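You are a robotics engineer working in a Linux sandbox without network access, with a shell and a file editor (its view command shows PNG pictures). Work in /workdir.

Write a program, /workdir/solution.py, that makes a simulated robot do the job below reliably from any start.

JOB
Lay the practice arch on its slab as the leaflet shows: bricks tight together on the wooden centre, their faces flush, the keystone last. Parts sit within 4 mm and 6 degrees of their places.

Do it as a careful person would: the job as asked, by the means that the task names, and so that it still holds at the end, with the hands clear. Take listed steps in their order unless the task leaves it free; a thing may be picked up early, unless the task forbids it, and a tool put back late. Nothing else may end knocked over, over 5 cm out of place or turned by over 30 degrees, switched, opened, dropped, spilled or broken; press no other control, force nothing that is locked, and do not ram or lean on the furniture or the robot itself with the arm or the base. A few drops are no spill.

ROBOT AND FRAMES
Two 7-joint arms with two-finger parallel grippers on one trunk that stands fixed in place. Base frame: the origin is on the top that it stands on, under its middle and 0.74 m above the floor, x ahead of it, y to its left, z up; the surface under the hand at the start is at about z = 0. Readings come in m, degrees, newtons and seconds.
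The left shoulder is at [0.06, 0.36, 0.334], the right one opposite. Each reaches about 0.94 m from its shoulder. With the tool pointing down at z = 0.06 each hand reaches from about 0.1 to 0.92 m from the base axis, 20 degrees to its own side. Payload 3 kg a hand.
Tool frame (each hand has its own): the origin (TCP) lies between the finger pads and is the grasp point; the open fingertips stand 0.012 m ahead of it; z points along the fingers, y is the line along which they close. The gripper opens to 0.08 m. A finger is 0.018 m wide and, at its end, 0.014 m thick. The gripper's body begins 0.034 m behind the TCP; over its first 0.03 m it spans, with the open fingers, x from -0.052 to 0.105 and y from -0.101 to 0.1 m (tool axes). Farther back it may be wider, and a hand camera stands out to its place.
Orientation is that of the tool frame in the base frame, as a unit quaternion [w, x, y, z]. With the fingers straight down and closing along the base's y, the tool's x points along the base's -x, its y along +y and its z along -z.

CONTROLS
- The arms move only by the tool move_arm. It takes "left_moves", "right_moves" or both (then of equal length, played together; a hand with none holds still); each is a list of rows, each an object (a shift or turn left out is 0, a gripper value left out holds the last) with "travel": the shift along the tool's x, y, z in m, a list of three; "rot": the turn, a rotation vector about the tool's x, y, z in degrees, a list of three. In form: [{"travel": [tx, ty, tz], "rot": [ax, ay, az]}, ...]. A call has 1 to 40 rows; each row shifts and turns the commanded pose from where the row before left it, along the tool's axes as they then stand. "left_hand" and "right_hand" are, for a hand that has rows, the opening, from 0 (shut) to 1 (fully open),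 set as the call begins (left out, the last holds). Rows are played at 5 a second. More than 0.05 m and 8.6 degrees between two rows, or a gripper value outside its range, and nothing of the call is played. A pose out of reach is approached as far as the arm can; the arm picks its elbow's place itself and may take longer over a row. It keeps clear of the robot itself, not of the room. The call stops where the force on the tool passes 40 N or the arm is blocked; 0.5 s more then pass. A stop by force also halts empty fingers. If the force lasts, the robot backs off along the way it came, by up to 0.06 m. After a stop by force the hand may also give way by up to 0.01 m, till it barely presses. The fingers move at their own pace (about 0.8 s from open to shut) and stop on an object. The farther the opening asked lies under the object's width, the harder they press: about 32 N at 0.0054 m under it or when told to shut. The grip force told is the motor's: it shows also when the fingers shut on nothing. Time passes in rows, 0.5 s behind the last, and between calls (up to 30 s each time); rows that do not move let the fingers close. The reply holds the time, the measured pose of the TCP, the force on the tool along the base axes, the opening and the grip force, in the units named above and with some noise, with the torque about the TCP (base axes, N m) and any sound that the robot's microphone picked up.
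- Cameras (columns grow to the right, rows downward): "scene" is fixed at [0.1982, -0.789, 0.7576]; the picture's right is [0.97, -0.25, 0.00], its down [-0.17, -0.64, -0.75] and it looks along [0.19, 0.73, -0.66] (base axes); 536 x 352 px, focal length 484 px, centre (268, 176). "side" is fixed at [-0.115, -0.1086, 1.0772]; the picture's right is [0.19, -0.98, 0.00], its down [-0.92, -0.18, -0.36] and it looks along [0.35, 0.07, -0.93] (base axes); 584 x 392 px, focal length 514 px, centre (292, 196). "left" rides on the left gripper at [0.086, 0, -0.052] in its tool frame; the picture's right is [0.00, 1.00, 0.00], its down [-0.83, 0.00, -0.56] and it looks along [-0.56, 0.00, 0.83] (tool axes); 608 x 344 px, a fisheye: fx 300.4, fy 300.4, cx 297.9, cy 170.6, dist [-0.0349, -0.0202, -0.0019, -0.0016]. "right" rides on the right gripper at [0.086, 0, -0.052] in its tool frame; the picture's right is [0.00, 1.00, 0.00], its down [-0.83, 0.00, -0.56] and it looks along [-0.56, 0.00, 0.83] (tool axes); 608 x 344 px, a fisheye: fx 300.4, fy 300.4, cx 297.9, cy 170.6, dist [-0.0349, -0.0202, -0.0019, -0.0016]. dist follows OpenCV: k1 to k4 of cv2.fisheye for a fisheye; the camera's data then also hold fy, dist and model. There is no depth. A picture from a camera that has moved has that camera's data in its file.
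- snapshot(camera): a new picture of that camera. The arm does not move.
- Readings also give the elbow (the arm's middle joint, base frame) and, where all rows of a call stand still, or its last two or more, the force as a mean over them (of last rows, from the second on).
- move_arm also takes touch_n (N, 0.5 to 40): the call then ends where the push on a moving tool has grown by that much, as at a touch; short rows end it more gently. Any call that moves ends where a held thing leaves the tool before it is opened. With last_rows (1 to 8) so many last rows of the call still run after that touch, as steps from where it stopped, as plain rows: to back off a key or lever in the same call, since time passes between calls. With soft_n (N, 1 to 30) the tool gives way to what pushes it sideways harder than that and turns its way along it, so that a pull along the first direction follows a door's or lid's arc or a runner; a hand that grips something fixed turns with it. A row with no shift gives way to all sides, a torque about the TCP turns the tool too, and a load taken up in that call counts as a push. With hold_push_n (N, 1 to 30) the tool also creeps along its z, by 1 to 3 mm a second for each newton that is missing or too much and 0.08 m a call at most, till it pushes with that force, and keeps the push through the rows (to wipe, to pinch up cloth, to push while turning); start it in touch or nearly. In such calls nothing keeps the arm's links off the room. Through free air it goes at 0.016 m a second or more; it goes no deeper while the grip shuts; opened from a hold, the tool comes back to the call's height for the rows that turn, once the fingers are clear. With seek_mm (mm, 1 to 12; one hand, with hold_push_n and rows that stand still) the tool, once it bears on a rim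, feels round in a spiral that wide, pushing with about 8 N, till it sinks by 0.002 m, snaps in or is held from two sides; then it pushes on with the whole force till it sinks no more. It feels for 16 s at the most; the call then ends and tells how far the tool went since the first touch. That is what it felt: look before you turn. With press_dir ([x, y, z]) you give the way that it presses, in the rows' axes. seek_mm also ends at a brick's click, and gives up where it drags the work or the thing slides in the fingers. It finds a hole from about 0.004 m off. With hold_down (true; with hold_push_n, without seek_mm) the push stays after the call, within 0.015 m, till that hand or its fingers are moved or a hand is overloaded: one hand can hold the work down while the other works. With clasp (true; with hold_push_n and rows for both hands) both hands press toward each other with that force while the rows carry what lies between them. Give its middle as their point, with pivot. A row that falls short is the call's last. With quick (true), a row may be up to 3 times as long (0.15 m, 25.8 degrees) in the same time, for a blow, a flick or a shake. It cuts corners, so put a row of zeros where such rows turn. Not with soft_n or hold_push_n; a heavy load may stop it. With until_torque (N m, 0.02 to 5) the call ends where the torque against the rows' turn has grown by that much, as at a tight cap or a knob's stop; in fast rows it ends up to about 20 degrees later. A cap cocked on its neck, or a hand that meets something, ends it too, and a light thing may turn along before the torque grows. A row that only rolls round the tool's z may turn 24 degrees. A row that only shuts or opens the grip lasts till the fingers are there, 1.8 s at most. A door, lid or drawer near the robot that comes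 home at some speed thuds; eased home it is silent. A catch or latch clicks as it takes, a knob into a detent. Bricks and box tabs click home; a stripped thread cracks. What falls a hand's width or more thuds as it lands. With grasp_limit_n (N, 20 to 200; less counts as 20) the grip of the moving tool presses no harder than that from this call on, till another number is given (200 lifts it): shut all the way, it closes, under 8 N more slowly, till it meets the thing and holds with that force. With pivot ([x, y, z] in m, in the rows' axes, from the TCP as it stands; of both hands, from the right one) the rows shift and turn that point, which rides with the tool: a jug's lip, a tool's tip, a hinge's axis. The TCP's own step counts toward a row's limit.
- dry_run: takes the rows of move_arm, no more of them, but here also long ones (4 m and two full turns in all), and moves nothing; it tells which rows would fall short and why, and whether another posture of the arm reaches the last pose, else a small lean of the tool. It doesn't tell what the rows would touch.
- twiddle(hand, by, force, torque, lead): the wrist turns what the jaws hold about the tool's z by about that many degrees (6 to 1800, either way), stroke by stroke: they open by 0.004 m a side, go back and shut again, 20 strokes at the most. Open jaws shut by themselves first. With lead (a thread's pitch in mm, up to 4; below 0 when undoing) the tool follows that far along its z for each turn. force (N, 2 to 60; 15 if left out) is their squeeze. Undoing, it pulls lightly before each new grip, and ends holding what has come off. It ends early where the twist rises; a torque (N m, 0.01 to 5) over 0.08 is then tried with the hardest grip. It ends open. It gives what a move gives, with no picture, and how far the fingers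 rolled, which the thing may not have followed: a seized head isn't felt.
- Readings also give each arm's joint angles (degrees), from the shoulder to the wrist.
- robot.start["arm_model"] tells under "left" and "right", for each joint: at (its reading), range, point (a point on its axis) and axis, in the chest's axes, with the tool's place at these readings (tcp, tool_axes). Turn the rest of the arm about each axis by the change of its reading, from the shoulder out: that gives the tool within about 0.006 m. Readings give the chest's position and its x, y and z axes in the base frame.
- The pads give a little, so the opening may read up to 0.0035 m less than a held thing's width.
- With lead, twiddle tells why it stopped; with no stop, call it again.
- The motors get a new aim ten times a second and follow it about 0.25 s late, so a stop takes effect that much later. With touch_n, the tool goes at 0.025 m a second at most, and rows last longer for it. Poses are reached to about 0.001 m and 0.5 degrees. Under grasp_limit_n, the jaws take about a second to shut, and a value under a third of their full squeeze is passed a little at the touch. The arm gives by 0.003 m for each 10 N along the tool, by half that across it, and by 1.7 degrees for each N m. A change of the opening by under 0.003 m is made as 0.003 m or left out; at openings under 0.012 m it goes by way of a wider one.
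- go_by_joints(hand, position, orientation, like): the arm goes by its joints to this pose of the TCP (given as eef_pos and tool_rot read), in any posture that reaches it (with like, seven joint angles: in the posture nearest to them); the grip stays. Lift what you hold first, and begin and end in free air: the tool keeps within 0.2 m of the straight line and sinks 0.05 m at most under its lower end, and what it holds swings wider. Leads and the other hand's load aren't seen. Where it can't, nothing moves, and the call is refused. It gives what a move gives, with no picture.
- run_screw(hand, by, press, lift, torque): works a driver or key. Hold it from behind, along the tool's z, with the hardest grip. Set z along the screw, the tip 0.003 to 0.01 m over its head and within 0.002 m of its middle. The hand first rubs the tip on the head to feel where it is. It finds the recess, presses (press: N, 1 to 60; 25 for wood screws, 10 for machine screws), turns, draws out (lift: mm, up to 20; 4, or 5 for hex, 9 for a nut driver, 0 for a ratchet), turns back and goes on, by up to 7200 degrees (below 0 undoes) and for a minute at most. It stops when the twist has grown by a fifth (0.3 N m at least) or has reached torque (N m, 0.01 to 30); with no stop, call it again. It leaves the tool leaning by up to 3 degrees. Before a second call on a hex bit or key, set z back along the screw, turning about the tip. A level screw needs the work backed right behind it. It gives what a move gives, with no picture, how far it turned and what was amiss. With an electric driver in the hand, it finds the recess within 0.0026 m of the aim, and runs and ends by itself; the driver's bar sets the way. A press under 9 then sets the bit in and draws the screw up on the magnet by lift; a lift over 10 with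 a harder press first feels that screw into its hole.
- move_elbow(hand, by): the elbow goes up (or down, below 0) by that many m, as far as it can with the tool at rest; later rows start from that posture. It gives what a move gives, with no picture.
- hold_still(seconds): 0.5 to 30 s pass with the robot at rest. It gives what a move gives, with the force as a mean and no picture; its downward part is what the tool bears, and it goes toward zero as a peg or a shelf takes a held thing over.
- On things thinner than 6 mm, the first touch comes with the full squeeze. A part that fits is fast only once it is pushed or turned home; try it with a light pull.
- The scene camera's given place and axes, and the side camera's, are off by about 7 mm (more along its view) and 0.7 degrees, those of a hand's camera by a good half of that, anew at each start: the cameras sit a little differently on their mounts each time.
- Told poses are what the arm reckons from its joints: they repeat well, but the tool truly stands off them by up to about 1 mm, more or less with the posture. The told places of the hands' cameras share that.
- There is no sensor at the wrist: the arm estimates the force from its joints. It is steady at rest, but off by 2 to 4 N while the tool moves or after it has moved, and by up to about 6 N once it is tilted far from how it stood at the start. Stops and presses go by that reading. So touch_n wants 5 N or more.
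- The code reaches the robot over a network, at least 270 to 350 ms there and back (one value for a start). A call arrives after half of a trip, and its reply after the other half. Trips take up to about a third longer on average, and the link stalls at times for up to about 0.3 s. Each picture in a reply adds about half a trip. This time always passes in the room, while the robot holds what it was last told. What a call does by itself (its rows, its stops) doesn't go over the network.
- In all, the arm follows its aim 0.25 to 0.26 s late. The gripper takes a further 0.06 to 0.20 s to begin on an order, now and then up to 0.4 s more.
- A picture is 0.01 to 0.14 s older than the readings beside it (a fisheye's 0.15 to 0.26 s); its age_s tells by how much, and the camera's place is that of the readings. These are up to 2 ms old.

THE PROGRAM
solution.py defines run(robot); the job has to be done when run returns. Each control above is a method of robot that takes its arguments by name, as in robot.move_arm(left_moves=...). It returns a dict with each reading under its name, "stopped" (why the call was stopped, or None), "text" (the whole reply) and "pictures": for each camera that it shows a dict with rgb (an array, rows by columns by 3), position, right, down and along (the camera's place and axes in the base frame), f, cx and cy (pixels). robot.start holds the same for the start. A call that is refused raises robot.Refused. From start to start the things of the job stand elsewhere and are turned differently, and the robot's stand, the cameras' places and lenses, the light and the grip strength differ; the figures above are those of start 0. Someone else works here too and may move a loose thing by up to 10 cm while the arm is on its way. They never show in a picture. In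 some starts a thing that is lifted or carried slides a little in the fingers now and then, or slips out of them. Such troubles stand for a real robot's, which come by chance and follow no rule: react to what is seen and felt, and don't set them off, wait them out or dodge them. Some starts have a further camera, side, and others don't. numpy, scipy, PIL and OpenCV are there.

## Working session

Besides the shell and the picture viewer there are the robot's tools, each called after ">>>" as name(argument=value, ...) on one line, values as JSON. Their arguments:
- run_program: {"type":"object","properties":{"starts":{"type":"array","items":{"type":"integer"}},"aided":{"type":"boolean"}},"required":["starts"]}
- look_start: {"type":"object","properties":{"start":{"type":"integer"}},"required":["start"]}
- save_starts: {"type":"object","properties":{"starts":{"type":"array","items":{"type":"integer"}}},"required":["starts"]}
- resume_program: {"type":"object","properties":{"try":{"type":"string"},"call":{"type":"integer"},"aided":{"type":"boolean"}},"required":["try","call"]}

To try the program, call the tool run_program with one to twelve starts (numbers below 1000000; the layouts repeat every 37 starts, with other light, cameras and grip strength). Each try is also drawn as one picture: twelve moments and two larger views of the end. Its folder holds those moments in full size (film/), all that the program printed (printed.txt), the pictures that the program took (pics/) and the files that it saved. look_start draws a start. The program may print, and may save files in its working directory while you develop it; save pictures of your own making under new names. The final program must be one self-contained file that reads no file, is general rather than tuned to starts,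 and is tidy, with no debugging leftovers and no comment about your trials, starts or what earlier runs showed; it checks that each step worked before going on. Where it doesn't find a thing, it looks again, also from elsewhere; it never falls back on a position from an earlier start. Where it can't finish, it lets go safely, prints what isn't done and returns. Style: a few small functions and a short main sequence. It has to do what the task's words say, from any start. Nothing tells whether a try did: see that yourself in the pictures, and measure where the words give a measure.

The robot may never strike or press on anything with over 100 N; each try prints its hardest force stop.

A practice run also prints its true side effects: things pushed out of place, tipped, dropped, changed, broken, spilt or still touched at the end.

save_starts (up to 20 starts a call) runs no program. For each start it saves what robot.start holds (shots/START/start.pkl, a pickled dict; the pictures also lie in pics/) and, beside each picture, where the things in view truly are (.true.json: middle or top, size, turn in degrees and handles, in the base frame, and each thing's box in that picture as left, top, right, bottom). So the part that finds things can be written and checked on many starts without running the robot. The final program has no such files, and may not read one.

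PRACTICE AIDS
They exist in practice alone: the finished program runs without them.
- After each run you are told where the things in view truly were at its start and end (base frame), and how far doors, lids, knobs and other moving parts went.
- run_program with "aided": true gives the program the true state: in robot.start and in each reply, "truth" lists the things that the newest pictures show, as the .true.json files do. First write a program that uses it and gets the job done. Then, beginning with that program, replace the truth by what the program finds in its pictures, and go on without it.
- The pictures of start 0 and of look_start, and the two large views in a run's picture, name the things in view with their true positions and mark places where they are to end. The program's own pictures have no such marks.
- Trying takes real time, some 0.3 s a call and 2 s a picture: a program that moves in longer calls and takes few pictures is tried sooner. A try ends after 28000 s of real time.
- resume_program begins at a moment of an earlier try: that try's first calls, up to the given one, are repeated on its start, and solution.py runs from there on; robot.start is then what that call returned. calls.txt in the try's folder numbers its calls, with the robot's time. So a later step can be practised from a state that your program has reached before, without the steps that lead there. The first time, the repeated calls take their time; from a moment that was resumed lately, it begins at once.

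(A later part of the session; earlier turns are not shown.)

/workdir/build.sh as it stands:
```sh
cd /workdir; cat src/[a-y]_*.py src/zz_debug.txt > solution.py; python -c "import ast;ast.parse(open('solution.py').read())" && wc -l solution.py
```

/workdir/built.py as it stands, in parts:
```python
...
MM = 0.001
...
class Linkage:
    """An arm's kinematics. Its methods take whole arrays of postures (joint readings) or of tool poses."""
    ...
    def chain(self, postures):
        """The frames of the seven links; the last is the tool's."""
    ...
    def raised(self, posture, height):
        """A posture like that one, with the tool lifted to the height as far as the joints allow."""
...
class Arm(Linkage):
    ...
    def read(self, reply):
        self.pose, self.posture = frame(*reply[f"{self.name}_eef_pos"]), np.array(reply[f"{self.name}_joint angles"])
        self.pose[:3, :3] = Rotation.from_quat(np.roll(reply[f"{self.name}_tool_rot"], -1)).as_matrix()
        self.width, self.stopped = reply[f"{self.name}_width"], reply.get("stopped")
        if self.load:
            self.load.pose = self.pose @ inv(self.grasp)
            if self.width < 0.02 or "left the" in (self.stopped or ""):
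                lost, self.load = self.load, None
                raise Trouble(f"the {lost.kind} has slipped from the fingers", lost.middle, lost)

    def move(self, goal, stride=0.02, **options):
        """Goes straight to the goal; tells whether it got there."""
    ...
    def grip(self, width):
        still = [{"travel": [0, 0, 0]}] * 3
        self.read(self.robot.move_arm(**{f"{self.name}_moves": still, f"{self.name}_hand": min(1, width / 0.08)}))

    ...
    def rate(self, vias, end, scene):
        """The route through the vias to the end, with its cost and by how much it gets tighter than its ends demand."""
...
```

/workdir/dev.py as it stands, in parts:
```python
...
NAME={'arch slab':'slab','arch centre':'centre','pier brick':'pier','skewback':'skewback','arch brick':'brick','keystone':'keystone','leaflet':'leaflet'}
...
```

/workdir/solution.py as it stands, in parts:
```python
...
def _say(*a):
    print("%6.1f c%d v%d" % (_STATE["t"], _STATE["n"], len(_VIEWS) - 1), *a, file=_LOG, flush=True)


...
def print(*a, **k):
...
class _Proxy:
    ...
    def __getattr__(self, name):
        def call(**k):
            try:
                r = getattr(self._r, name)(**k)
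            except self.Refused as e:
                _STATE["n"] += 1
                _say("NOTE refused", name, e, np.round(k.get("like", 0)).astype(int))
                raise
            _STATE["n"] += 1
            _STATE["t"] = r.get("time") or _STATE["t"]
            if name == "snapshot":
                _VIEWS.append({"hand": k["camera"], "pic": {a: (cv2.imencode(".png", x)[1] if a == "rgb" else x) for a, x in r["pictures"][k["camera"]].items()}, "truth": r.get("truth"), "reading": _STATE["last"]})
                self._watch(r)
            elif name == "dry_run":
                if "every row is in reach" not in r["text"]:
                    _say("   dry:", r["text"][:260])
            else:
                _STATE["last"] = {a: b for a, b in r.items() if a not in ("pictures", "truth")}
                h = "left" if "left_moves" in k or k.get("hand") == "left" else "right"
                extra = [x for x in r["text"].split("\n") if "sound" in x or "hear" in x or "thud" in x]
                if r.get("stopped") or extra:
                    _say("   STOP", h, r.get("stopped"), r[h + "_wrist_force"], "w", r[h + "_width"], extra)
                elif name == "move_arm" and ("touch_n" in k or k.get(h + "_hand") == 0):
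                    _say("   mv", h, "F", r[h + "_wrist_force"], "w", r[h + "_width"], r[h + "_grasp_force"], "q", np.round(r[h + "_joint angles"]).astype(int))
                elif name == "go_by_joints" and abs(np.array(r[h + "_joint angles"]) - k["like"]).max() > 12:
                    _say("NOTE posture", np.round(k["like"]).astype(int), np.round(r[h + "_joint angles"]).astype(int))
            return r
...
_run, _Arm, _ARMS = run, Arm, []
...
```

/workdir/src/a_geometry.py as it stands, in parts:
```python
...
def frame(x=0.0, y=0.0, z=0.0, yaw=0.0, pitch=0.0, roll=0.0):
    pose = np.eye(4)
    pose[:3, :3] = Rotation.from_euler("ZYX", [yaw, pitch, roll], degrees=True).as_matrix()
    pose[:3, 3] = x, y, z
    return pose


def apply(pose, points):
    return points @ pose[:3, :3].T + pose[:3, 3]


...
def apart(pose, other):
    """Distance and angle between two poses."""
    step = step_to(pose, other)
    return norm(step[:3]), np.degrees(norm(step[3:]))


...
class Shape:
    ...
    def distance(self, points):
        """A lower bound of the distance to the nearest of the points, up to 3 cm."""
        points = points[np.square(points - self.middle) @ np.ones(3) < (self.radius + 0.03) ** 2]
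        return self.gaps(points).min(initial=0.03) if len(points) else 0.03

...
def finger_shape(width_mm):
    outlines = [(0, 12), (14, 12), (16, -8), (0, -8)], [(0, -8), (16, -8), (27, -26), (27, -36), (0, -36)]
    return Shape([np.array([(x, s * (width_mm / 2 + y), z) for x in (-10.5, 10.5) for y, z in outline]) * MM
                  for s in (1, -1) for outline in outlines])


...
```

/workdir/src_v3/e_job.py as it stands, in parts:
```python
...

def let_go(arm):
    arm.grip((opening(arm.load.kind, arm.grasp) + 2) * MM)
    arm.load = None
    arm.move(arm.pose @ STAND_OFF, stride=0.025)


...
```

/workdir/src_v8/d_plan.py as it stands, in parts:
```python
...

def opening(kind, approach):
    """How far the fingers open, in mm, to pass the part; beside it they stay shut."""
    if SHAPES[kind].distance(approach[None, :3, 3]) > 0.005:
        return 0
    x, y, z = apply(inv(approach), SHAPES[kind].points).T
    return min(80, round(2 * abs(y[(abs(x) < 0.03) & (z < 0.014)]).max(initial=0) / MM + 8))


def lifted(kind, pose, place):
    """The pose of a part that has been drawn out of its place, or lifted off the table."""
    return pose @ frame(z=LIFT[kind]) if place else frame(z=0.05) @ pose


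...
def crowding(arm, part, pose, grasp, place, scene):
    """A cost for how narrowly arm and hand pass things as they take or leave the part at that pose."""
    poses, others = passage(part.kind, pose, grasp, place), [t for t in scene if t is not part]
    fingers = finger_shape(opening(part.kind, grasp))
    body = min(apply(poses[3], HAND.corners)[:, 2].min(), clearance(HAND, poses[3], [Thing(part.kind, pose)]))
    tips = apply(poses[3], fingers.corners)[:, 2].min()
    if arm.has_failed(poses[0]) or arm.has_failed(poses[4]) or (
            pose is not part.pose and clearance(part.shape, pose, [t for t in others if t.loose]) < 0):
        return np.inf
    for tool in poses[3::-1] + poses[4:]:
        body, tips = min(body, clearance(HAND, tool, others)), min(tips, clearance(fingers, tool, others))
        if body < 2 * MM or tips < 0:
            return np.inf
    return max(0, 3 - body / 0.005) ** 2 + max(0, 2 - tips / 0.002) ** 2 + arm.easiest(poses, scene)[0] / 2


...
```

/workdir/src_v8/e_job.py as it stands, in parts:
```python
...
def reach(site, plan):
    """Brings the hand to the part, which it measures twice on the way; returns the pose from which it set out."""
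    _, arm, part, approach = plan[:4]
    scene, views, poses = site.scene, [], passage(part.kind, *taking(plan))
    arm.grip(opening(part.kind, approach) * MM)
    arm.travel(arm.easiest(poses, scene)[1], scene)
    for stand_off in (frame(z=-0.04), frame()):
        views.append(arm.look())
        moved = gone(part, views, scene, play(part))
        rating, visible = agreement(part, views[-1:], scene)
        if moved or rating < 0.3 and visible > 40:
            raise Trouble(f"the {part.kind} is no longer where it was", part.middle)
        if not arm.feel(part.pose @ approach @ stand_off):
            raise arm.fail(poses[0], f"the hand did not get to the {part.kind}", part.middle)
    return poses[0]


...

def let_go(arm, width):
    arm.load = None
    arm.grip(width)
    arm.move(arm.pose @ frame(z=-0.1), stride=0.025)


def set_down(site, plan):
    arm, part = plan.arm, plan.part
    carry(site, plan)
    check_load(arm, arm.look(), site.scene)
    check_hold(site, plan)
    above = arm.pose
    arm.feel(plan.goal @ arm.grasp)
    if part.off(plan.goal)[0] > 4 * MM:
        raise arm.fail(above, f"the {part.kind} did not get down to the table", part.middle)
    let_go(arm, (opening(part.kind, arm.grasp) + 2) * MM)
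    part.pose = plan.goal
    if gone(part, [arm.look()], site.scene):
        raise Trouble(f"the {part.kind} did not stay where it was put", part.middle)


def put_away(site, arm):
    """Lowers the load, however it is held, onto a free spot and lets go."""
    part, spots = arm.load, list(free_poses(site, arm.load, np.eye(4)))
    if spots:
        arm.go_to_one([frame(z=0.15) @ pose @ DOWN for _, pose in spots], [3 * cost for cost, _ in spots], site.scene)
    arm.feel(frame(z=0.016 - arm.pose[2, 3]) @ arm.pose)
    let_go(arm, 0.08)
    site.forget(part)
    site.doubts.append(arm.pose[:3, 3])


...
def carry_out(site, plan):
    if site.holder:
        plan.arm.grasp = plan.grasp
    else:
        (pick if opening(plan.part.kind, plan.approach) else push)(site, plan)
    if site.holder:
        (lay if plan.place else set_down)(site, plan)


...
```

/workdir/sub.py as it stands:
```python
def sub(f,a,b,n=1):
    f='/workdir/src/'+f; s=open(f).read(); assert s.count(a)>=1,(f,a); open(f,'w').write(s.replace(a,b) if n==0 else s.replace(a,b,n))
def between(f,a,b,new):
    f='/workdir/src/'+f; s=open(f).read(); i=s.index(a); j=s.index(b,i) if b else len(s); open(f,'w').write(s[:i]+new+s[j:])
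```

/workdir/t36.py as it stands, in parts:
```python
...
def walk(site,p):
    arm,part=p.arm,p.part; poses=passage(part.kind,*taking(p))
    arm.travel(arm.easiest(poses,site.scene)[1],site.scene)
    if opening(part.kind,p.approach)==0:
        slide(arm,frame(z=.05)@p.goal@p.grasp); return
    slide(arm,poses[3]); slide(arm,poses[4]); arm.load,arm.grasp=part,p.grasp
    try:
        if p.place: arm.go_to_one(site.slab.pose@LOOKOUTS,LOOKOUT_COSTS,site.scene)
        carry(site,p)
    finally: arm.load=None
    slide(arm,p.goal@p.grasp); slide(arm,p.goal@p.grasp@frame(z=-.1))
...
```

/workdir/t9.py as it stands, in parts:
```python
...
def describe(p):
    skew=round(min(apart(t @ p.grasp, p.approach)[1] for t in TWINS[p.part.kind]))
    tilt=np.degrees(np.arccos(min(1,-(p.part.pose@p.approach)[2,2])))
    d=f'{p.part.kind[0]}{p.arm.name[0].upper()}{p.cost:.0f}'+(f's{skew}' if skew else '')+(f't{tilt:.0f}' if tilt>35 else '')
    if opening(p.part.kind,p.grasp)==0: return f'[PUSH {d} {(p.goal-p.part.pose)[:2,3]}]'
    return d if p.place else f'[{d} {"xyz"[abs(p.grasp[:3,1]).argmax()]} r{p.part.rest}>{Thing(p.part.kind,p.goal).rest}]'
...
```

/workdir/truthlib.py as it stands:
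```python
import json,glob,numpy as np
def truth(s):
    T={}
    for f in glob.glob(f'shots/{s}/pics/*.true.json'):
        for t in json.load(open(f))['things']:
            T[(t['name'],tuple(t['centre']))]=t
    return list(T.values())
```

View /workdir/v/a.png

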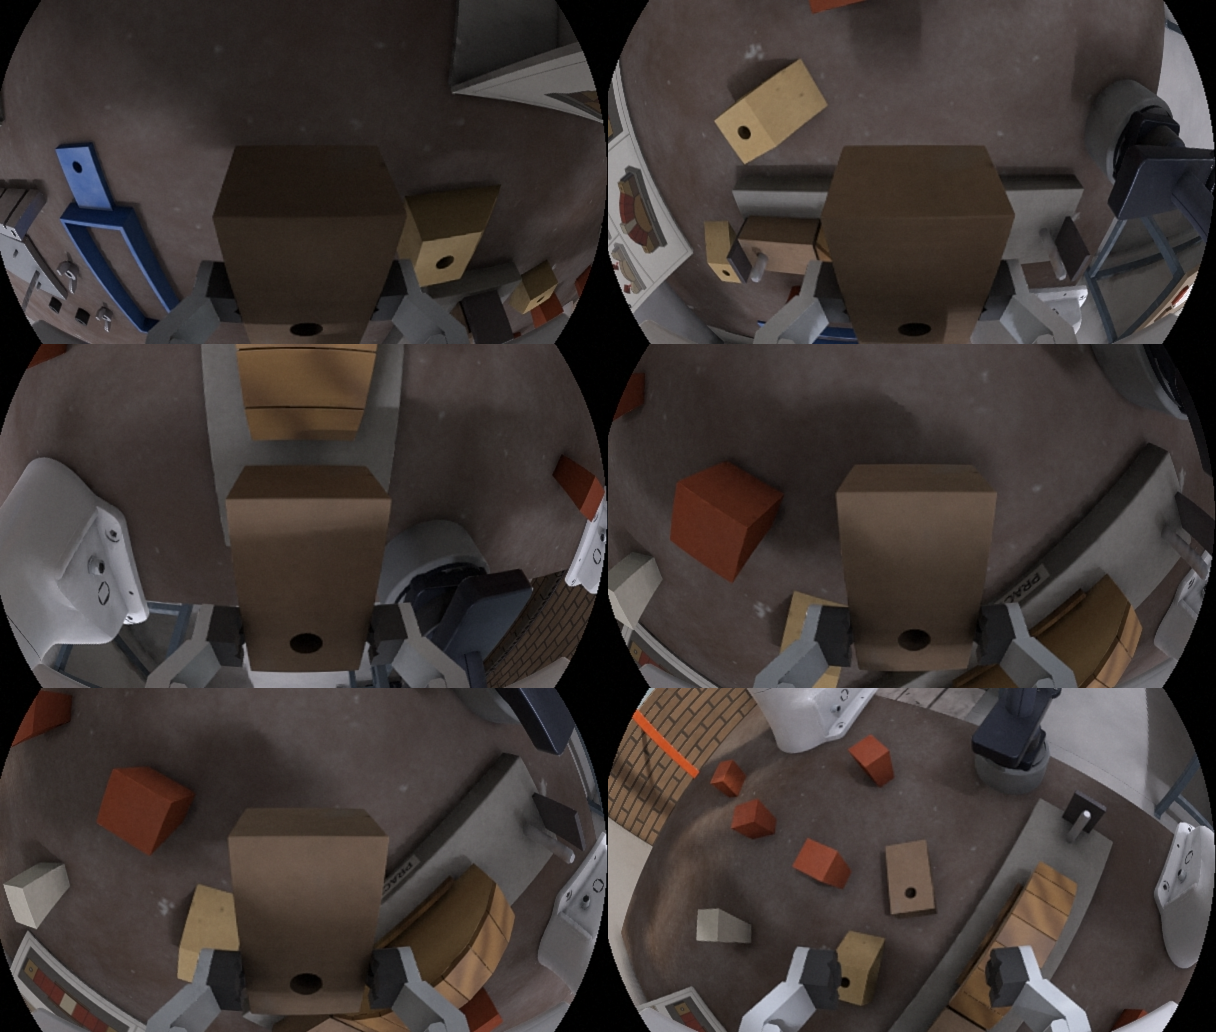

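```bash
cd /workdir && python - <<'E'
from sub import *
D,J='d_plan.py','e_job.py'
between(D,'def opening(','def lifted(','''def opening(arm, part, tool):
    """How far the fingers open, in mm, to pass the part; for a push, which comes beside it, they stay shut."""
    if part is not arm.load and part.shape.distance(tool[None, :3, 3]) > 0.005:
        return 0
    x, y, z = apply(inv(tool), part.shape.points).T
    return min(80, round(2 * abs(y[(abs(x) < 0.03) & (z < 0.014)]).max(initial=0) / MM + 8))


''')
sub(D,'finger_shape(opening(part.kind, grasp))','finger_shape(opening(arm, part, grasp))')
sub(J,'arm.grip(opening(part.kind, approach) * MM)','arm.grip(opening(arm, part, approach) * MM)')
between(J,'def let_go(','def set_down(','''def let_go(arm, wide=False):
    """Opens the fingers, if not wide then just enough to pass the load, and draws back."""
    width = max(opening(arm, arm.load, arm.grasp) * MM, arm.width + 0.008) + 0.002
    arm.load = None
    arm.grip(0.08 if wide else width)
    arm.move(arm.pose @ frame(z=-0.1), stride=0.025)


''')
sub(J,'let_go(arm, (opening(part.kind, arm.grasp) + 2) * MM)','let_go(arm)',0)
sub(J,'let_go(arm, 0.08)','let_go(arm, wide=True)')
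sub(J,'(pick if opening(plan.part.kind, plan.approach) else push)','(pick if opening(plan.arm, plan.part, plan.approach) else push)')
E
grep -n "opening(" src/[a-e]*.py t9.py t36.py t40.py; sed -i 's/opening(p.part.kind,p.grasp)/opening(p.arm,p.part,p.grasp)/; s/opening(part.kind,p.approach)/opening(arm,part,p.approach)/' t9.py t36.py; python - <<'E'
import pickle
V=pickle.load(open('/workdir/runs/025_start40/log.pkl','rb'))['views']; T=V[20]['truth']; print(type(T), T if isinstance(T,dict) and len(str(T))<600 else str(T)[:900])
E
```

```text
src/d_plan.py:43:def opening(arm, part, tool):
src/d_plan.py:82:    fingers = finger_shape(opening(arm, part, grasp))
src/e_job.py:200:    arm.grip(opening(arm, part, approach) * MM)
src/e_job.py:260:    width = max(opening(arm, arm.load, arm.grasp) * MM, arm.width + 0.008) + 0.002
src/e_job.py:367:        (pick if opening(plan.arm, plan.part, plan.approach) else push)(site, plan)
t9.py:14:    if opening(p.part.kind,p.grasp)==0: return f'[PUSH {d} {(p.goal-p.part.pose)[:2,3]}]'
t36.py:16:    if opening(part.kind,p.approach)==0:
<class 'list'> [{'name': 'arch slab', 'centre': [0.349, -0.433, 0.045], 'size': [0.344, 0.11, 0.089], 'yaw': -91.0, 'tilt': 0, 'foot_top_z': [0.0, 0.089]}, {'name': 'arch centre', 'centre': [0.349, -0.436, 0.061], 'size': [0.161, 0.046, 0.067], 'yaw': -91.0, 'tilt': 0, 'foot_top_z': [0.027, 0.094]}, {'name': 'pier brick', 'centre': [0.301, -0.405, 0.158], 'size': [0.078, 0.046, 0.034], 'yaw': 149.0, 'tilt': 9, 'foot_top_z': [0.135, 0.18]}, {'name': 'skewback', 'centre': [0.321, -0.123, 0.019], 'size': [0.078, 0.046, 0.039], 'yaw': -69.0, 'tilt': 0, 'foot_top_z': [0.0, 0.039]}, {'name': 'pier brick', 'centre': [0.101, -0.693, 0.017], 'size': [0.078, 0.046, 0.034], 'yaw': -108.0, 'tilt': 0, 'foot_top_z': [0.0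, 0.034]}, {'name': 'skewback', 'centre': [0.437, -0.68, 0.019], 'size': [0.078, 0.046, 0.039], 'yaw': 15.0, 'tilt': 0, 'foot_top_z': [0.0, 0.039]}, {'name': 'arch brick', 'centre': [0.191, -0.27, 0.
```

```bash
cd /workdir && cat > knocks.py <<'E'
# from aided logs: things that turn up at a new place without having been put there
from dev import *
import sys
for d in sorted(sum((glob.glob('runs/%s*/log.pkl'%a) for a in sys.argv[1:]),[])):
    V=pickle.load(open(d,'rb'))['views']; known=[]; held=None; out=[]
    for i,v in enumerate(V):
        r=v['reading']; T=v['truth'] or []; tcp=np.array(r[v['hand']+'_eef_pos']); grip=r[v['hand']+'_grasp_force']>8 and r[v['hand']+'_width']>.01; now=None
        for t in T:
            c=np.array(t['centre']); k=NAME.get(t['name'],t['name'])
            if any(n==k and norm(c-p)<.003 for n,p in known): continue
            if grip and norm(c-tcp)<.05: now=k; continue
            if not(i<10 or k==held and norm(c-tcp)<.15 and not grip or k not in NAME.values() and all(n!=k for n,_ in known)):
                near=min([norm(c-p) for n,p in known if n==k],default=9)
                out.append('v%d %s %s t%d d%.0f'%(i,k,c[:3].tolist(),t['tilt'],near*1000))
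            known.append((k,c))
        held=now
    tr=[re.sub(r'.*?(v\d+) TROUBLE the ',r'\1 ',l.strip()) for l in open(d[:-3]+'txt') if 'TROUBLE' in l]
    print(d[5:-8],'|','; '.join(out).replace('0.','.').replace(', ',','),'\n      ','; '.join(tr))
E
python knocks.py 025
```

```text
025_start40 | v56 brick [.287,-.804,.023] t90 d50; v110 keystone [.456,-.771,.017] t83 d49 
       v55 brick has slipped from the fingers; v109 keystone has slipped from the fingers
025_start43 |  
       
025_start47 |  
       v91 keystone has slipped from the fingers; v96 keystone has slipped from the fingers
025_start49 | v72 brick [.028,-.168,.028] t0 d89 
       v18 pier has slipped from the fingers; v72 brick is no longer where it was
025_start52 |  
       
025_start58 | v11 centre [.204,.061,.034] t0 d76 
       v11 centre is no longer where it was
025_start66 |  
       
025_start67 |  
       
025_start69 |  
       
025_start70 | v67 brick [.163,-.121,.028] t0 d59 
       v67 brick is no longer where it was
```

```bash
cd /workdir && cat > t46.py <<'E'
from dev import *
L={'left':Linkage(1),'right':Linkage(-1)}
for d in sorted(glob.glob('runs/025_*/log.pkl')):
    V=pickle.load(open(d,'rb'))['views']; hand=None
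    lines=open(d[:-3]+'txt').read().split('\n')
    for n,l in enumerate(lines):
        if ' route ' in l: hand=l.split()[4]
        if 'NOTE posture' in l:
            like,got=[np.array(x.split(),float) for x in re.findall(r'\[(.*?)\]',l)]; A=L[hand]; out=[]
            for dz in (.1,.2):
                s=A.raised(like,A.chain(like)[6][2,3]+dz)
                p,q=(A.chain(np.linspace(s,e,21))[:,6,:3,3] for e in (like,got)); dev_=(q-p); k=norm(dev_,axis=1).argmax()
                out.append((dev_[k]*1000).round())
            print(d[9:-8],like,got[:3],'z %.2f'%A.chain(like)[6][2,3],*out)
E
python t46.py
```

```text
start43 [ 63.   2. -10. 142. -11.  41. -34.] [48.  2.  5.] z 0.17 [1. 4. 1.] [1. 4. 1.]
start43 [ 95.   4. -38. 138. -11.  39. -30.] [ 83.   4. -26.] z 0.19 [ 0. -1. -4.] [ 2. -1.  4.]
start47 [  0.   0.  66. 146.   0.  34.  71.] [28.  0. 39.] z 0.17 [-6. -7. 17.] [-8. -8. 25.]
start49 [ 89.   1. -36. 131.  -9.  62. -29.] [ 74.   1. -21.] z 0.23 [ 2. -1.  2.] [ 2. -1.  4.]
start49 [-37.   1.  25. 136.   0.  48.  81.] [-25.   1.  12.] z 0.21 [-2. -9. -1.] [-2. -9. -1.]
start49 [  45.    1.   24.  135.  -17.   48. -112.] [72.  1. -3.] z 0.22 [-1. -1.  2.] [-1. -0.  3.]
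start58 [  31.   -1.   33.  137.  -10.   49. -123.] [69.  0. -6.] z 0.22 [ 5. -5. -7.] [ 5. -5. -7.]
start58 [ 24.   2.  31. 126.   7.  44. -38.] [40.  2. 15.] z 0.29 [-1.  1. -2.] [-1.  1. -2.]
start66 [ 64.   0. -16. 116.  -1.  63.  37.] [35.  0. 14.] z 0.35 [-7. -6.  0.] [-7. -6.  0.]
start66 [ 72.  -1.   0. 119.   0.  63.  77.] [60. -1. 12.] z 0.34 [-0. -0. -0.] [-0. -0. -0.]
```

```bash
cd /workdir && cat >> src/zz_debug.txt <<'E'


_follow, _mv, _ING = _Arm.follow, _Arm.move, []


def _logged_follow(arm, start, stop, scene):
    off = abs(arm.posture - start).max()
    if off >= 8:
        _say("NOTE off route by %.0f, excess %.0f" % (off, arm.rate([], stop, scene).excess))
    _ING.append(1)
    try:
        _follow(arm, start, stop, scene)
    finally:
        _ING.pop()


def _logged_move(arm, goal, *a, **k):
    ok = _mv(arm, goal, *a, **k)
    if _ING:
        _say("  step", goal[:3, 3].round(3), "off", np.round(apart(arm.pose, goal), 3), arm.posture.round().astype(int))
    if not ok and not arm.stopped:
        _say("NOTE fell short", np.round(apart(arm.pose, goal), 3), arm.posture.round().astype(int))
    return ok


_Arm.follow, _Arm.move = _logged_follow, _logged_move
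E
sh build.sh; cp -r src src_v9; export OMP_NUM_THREADS=1; python t36.py 27 | cut -c1-150
```

```text
1775 solution.py
27 20 routes 58 5s cL7s8 sR9t48 bR17t40 bL16s25 [bL4 x r0>0] kR8t40
```

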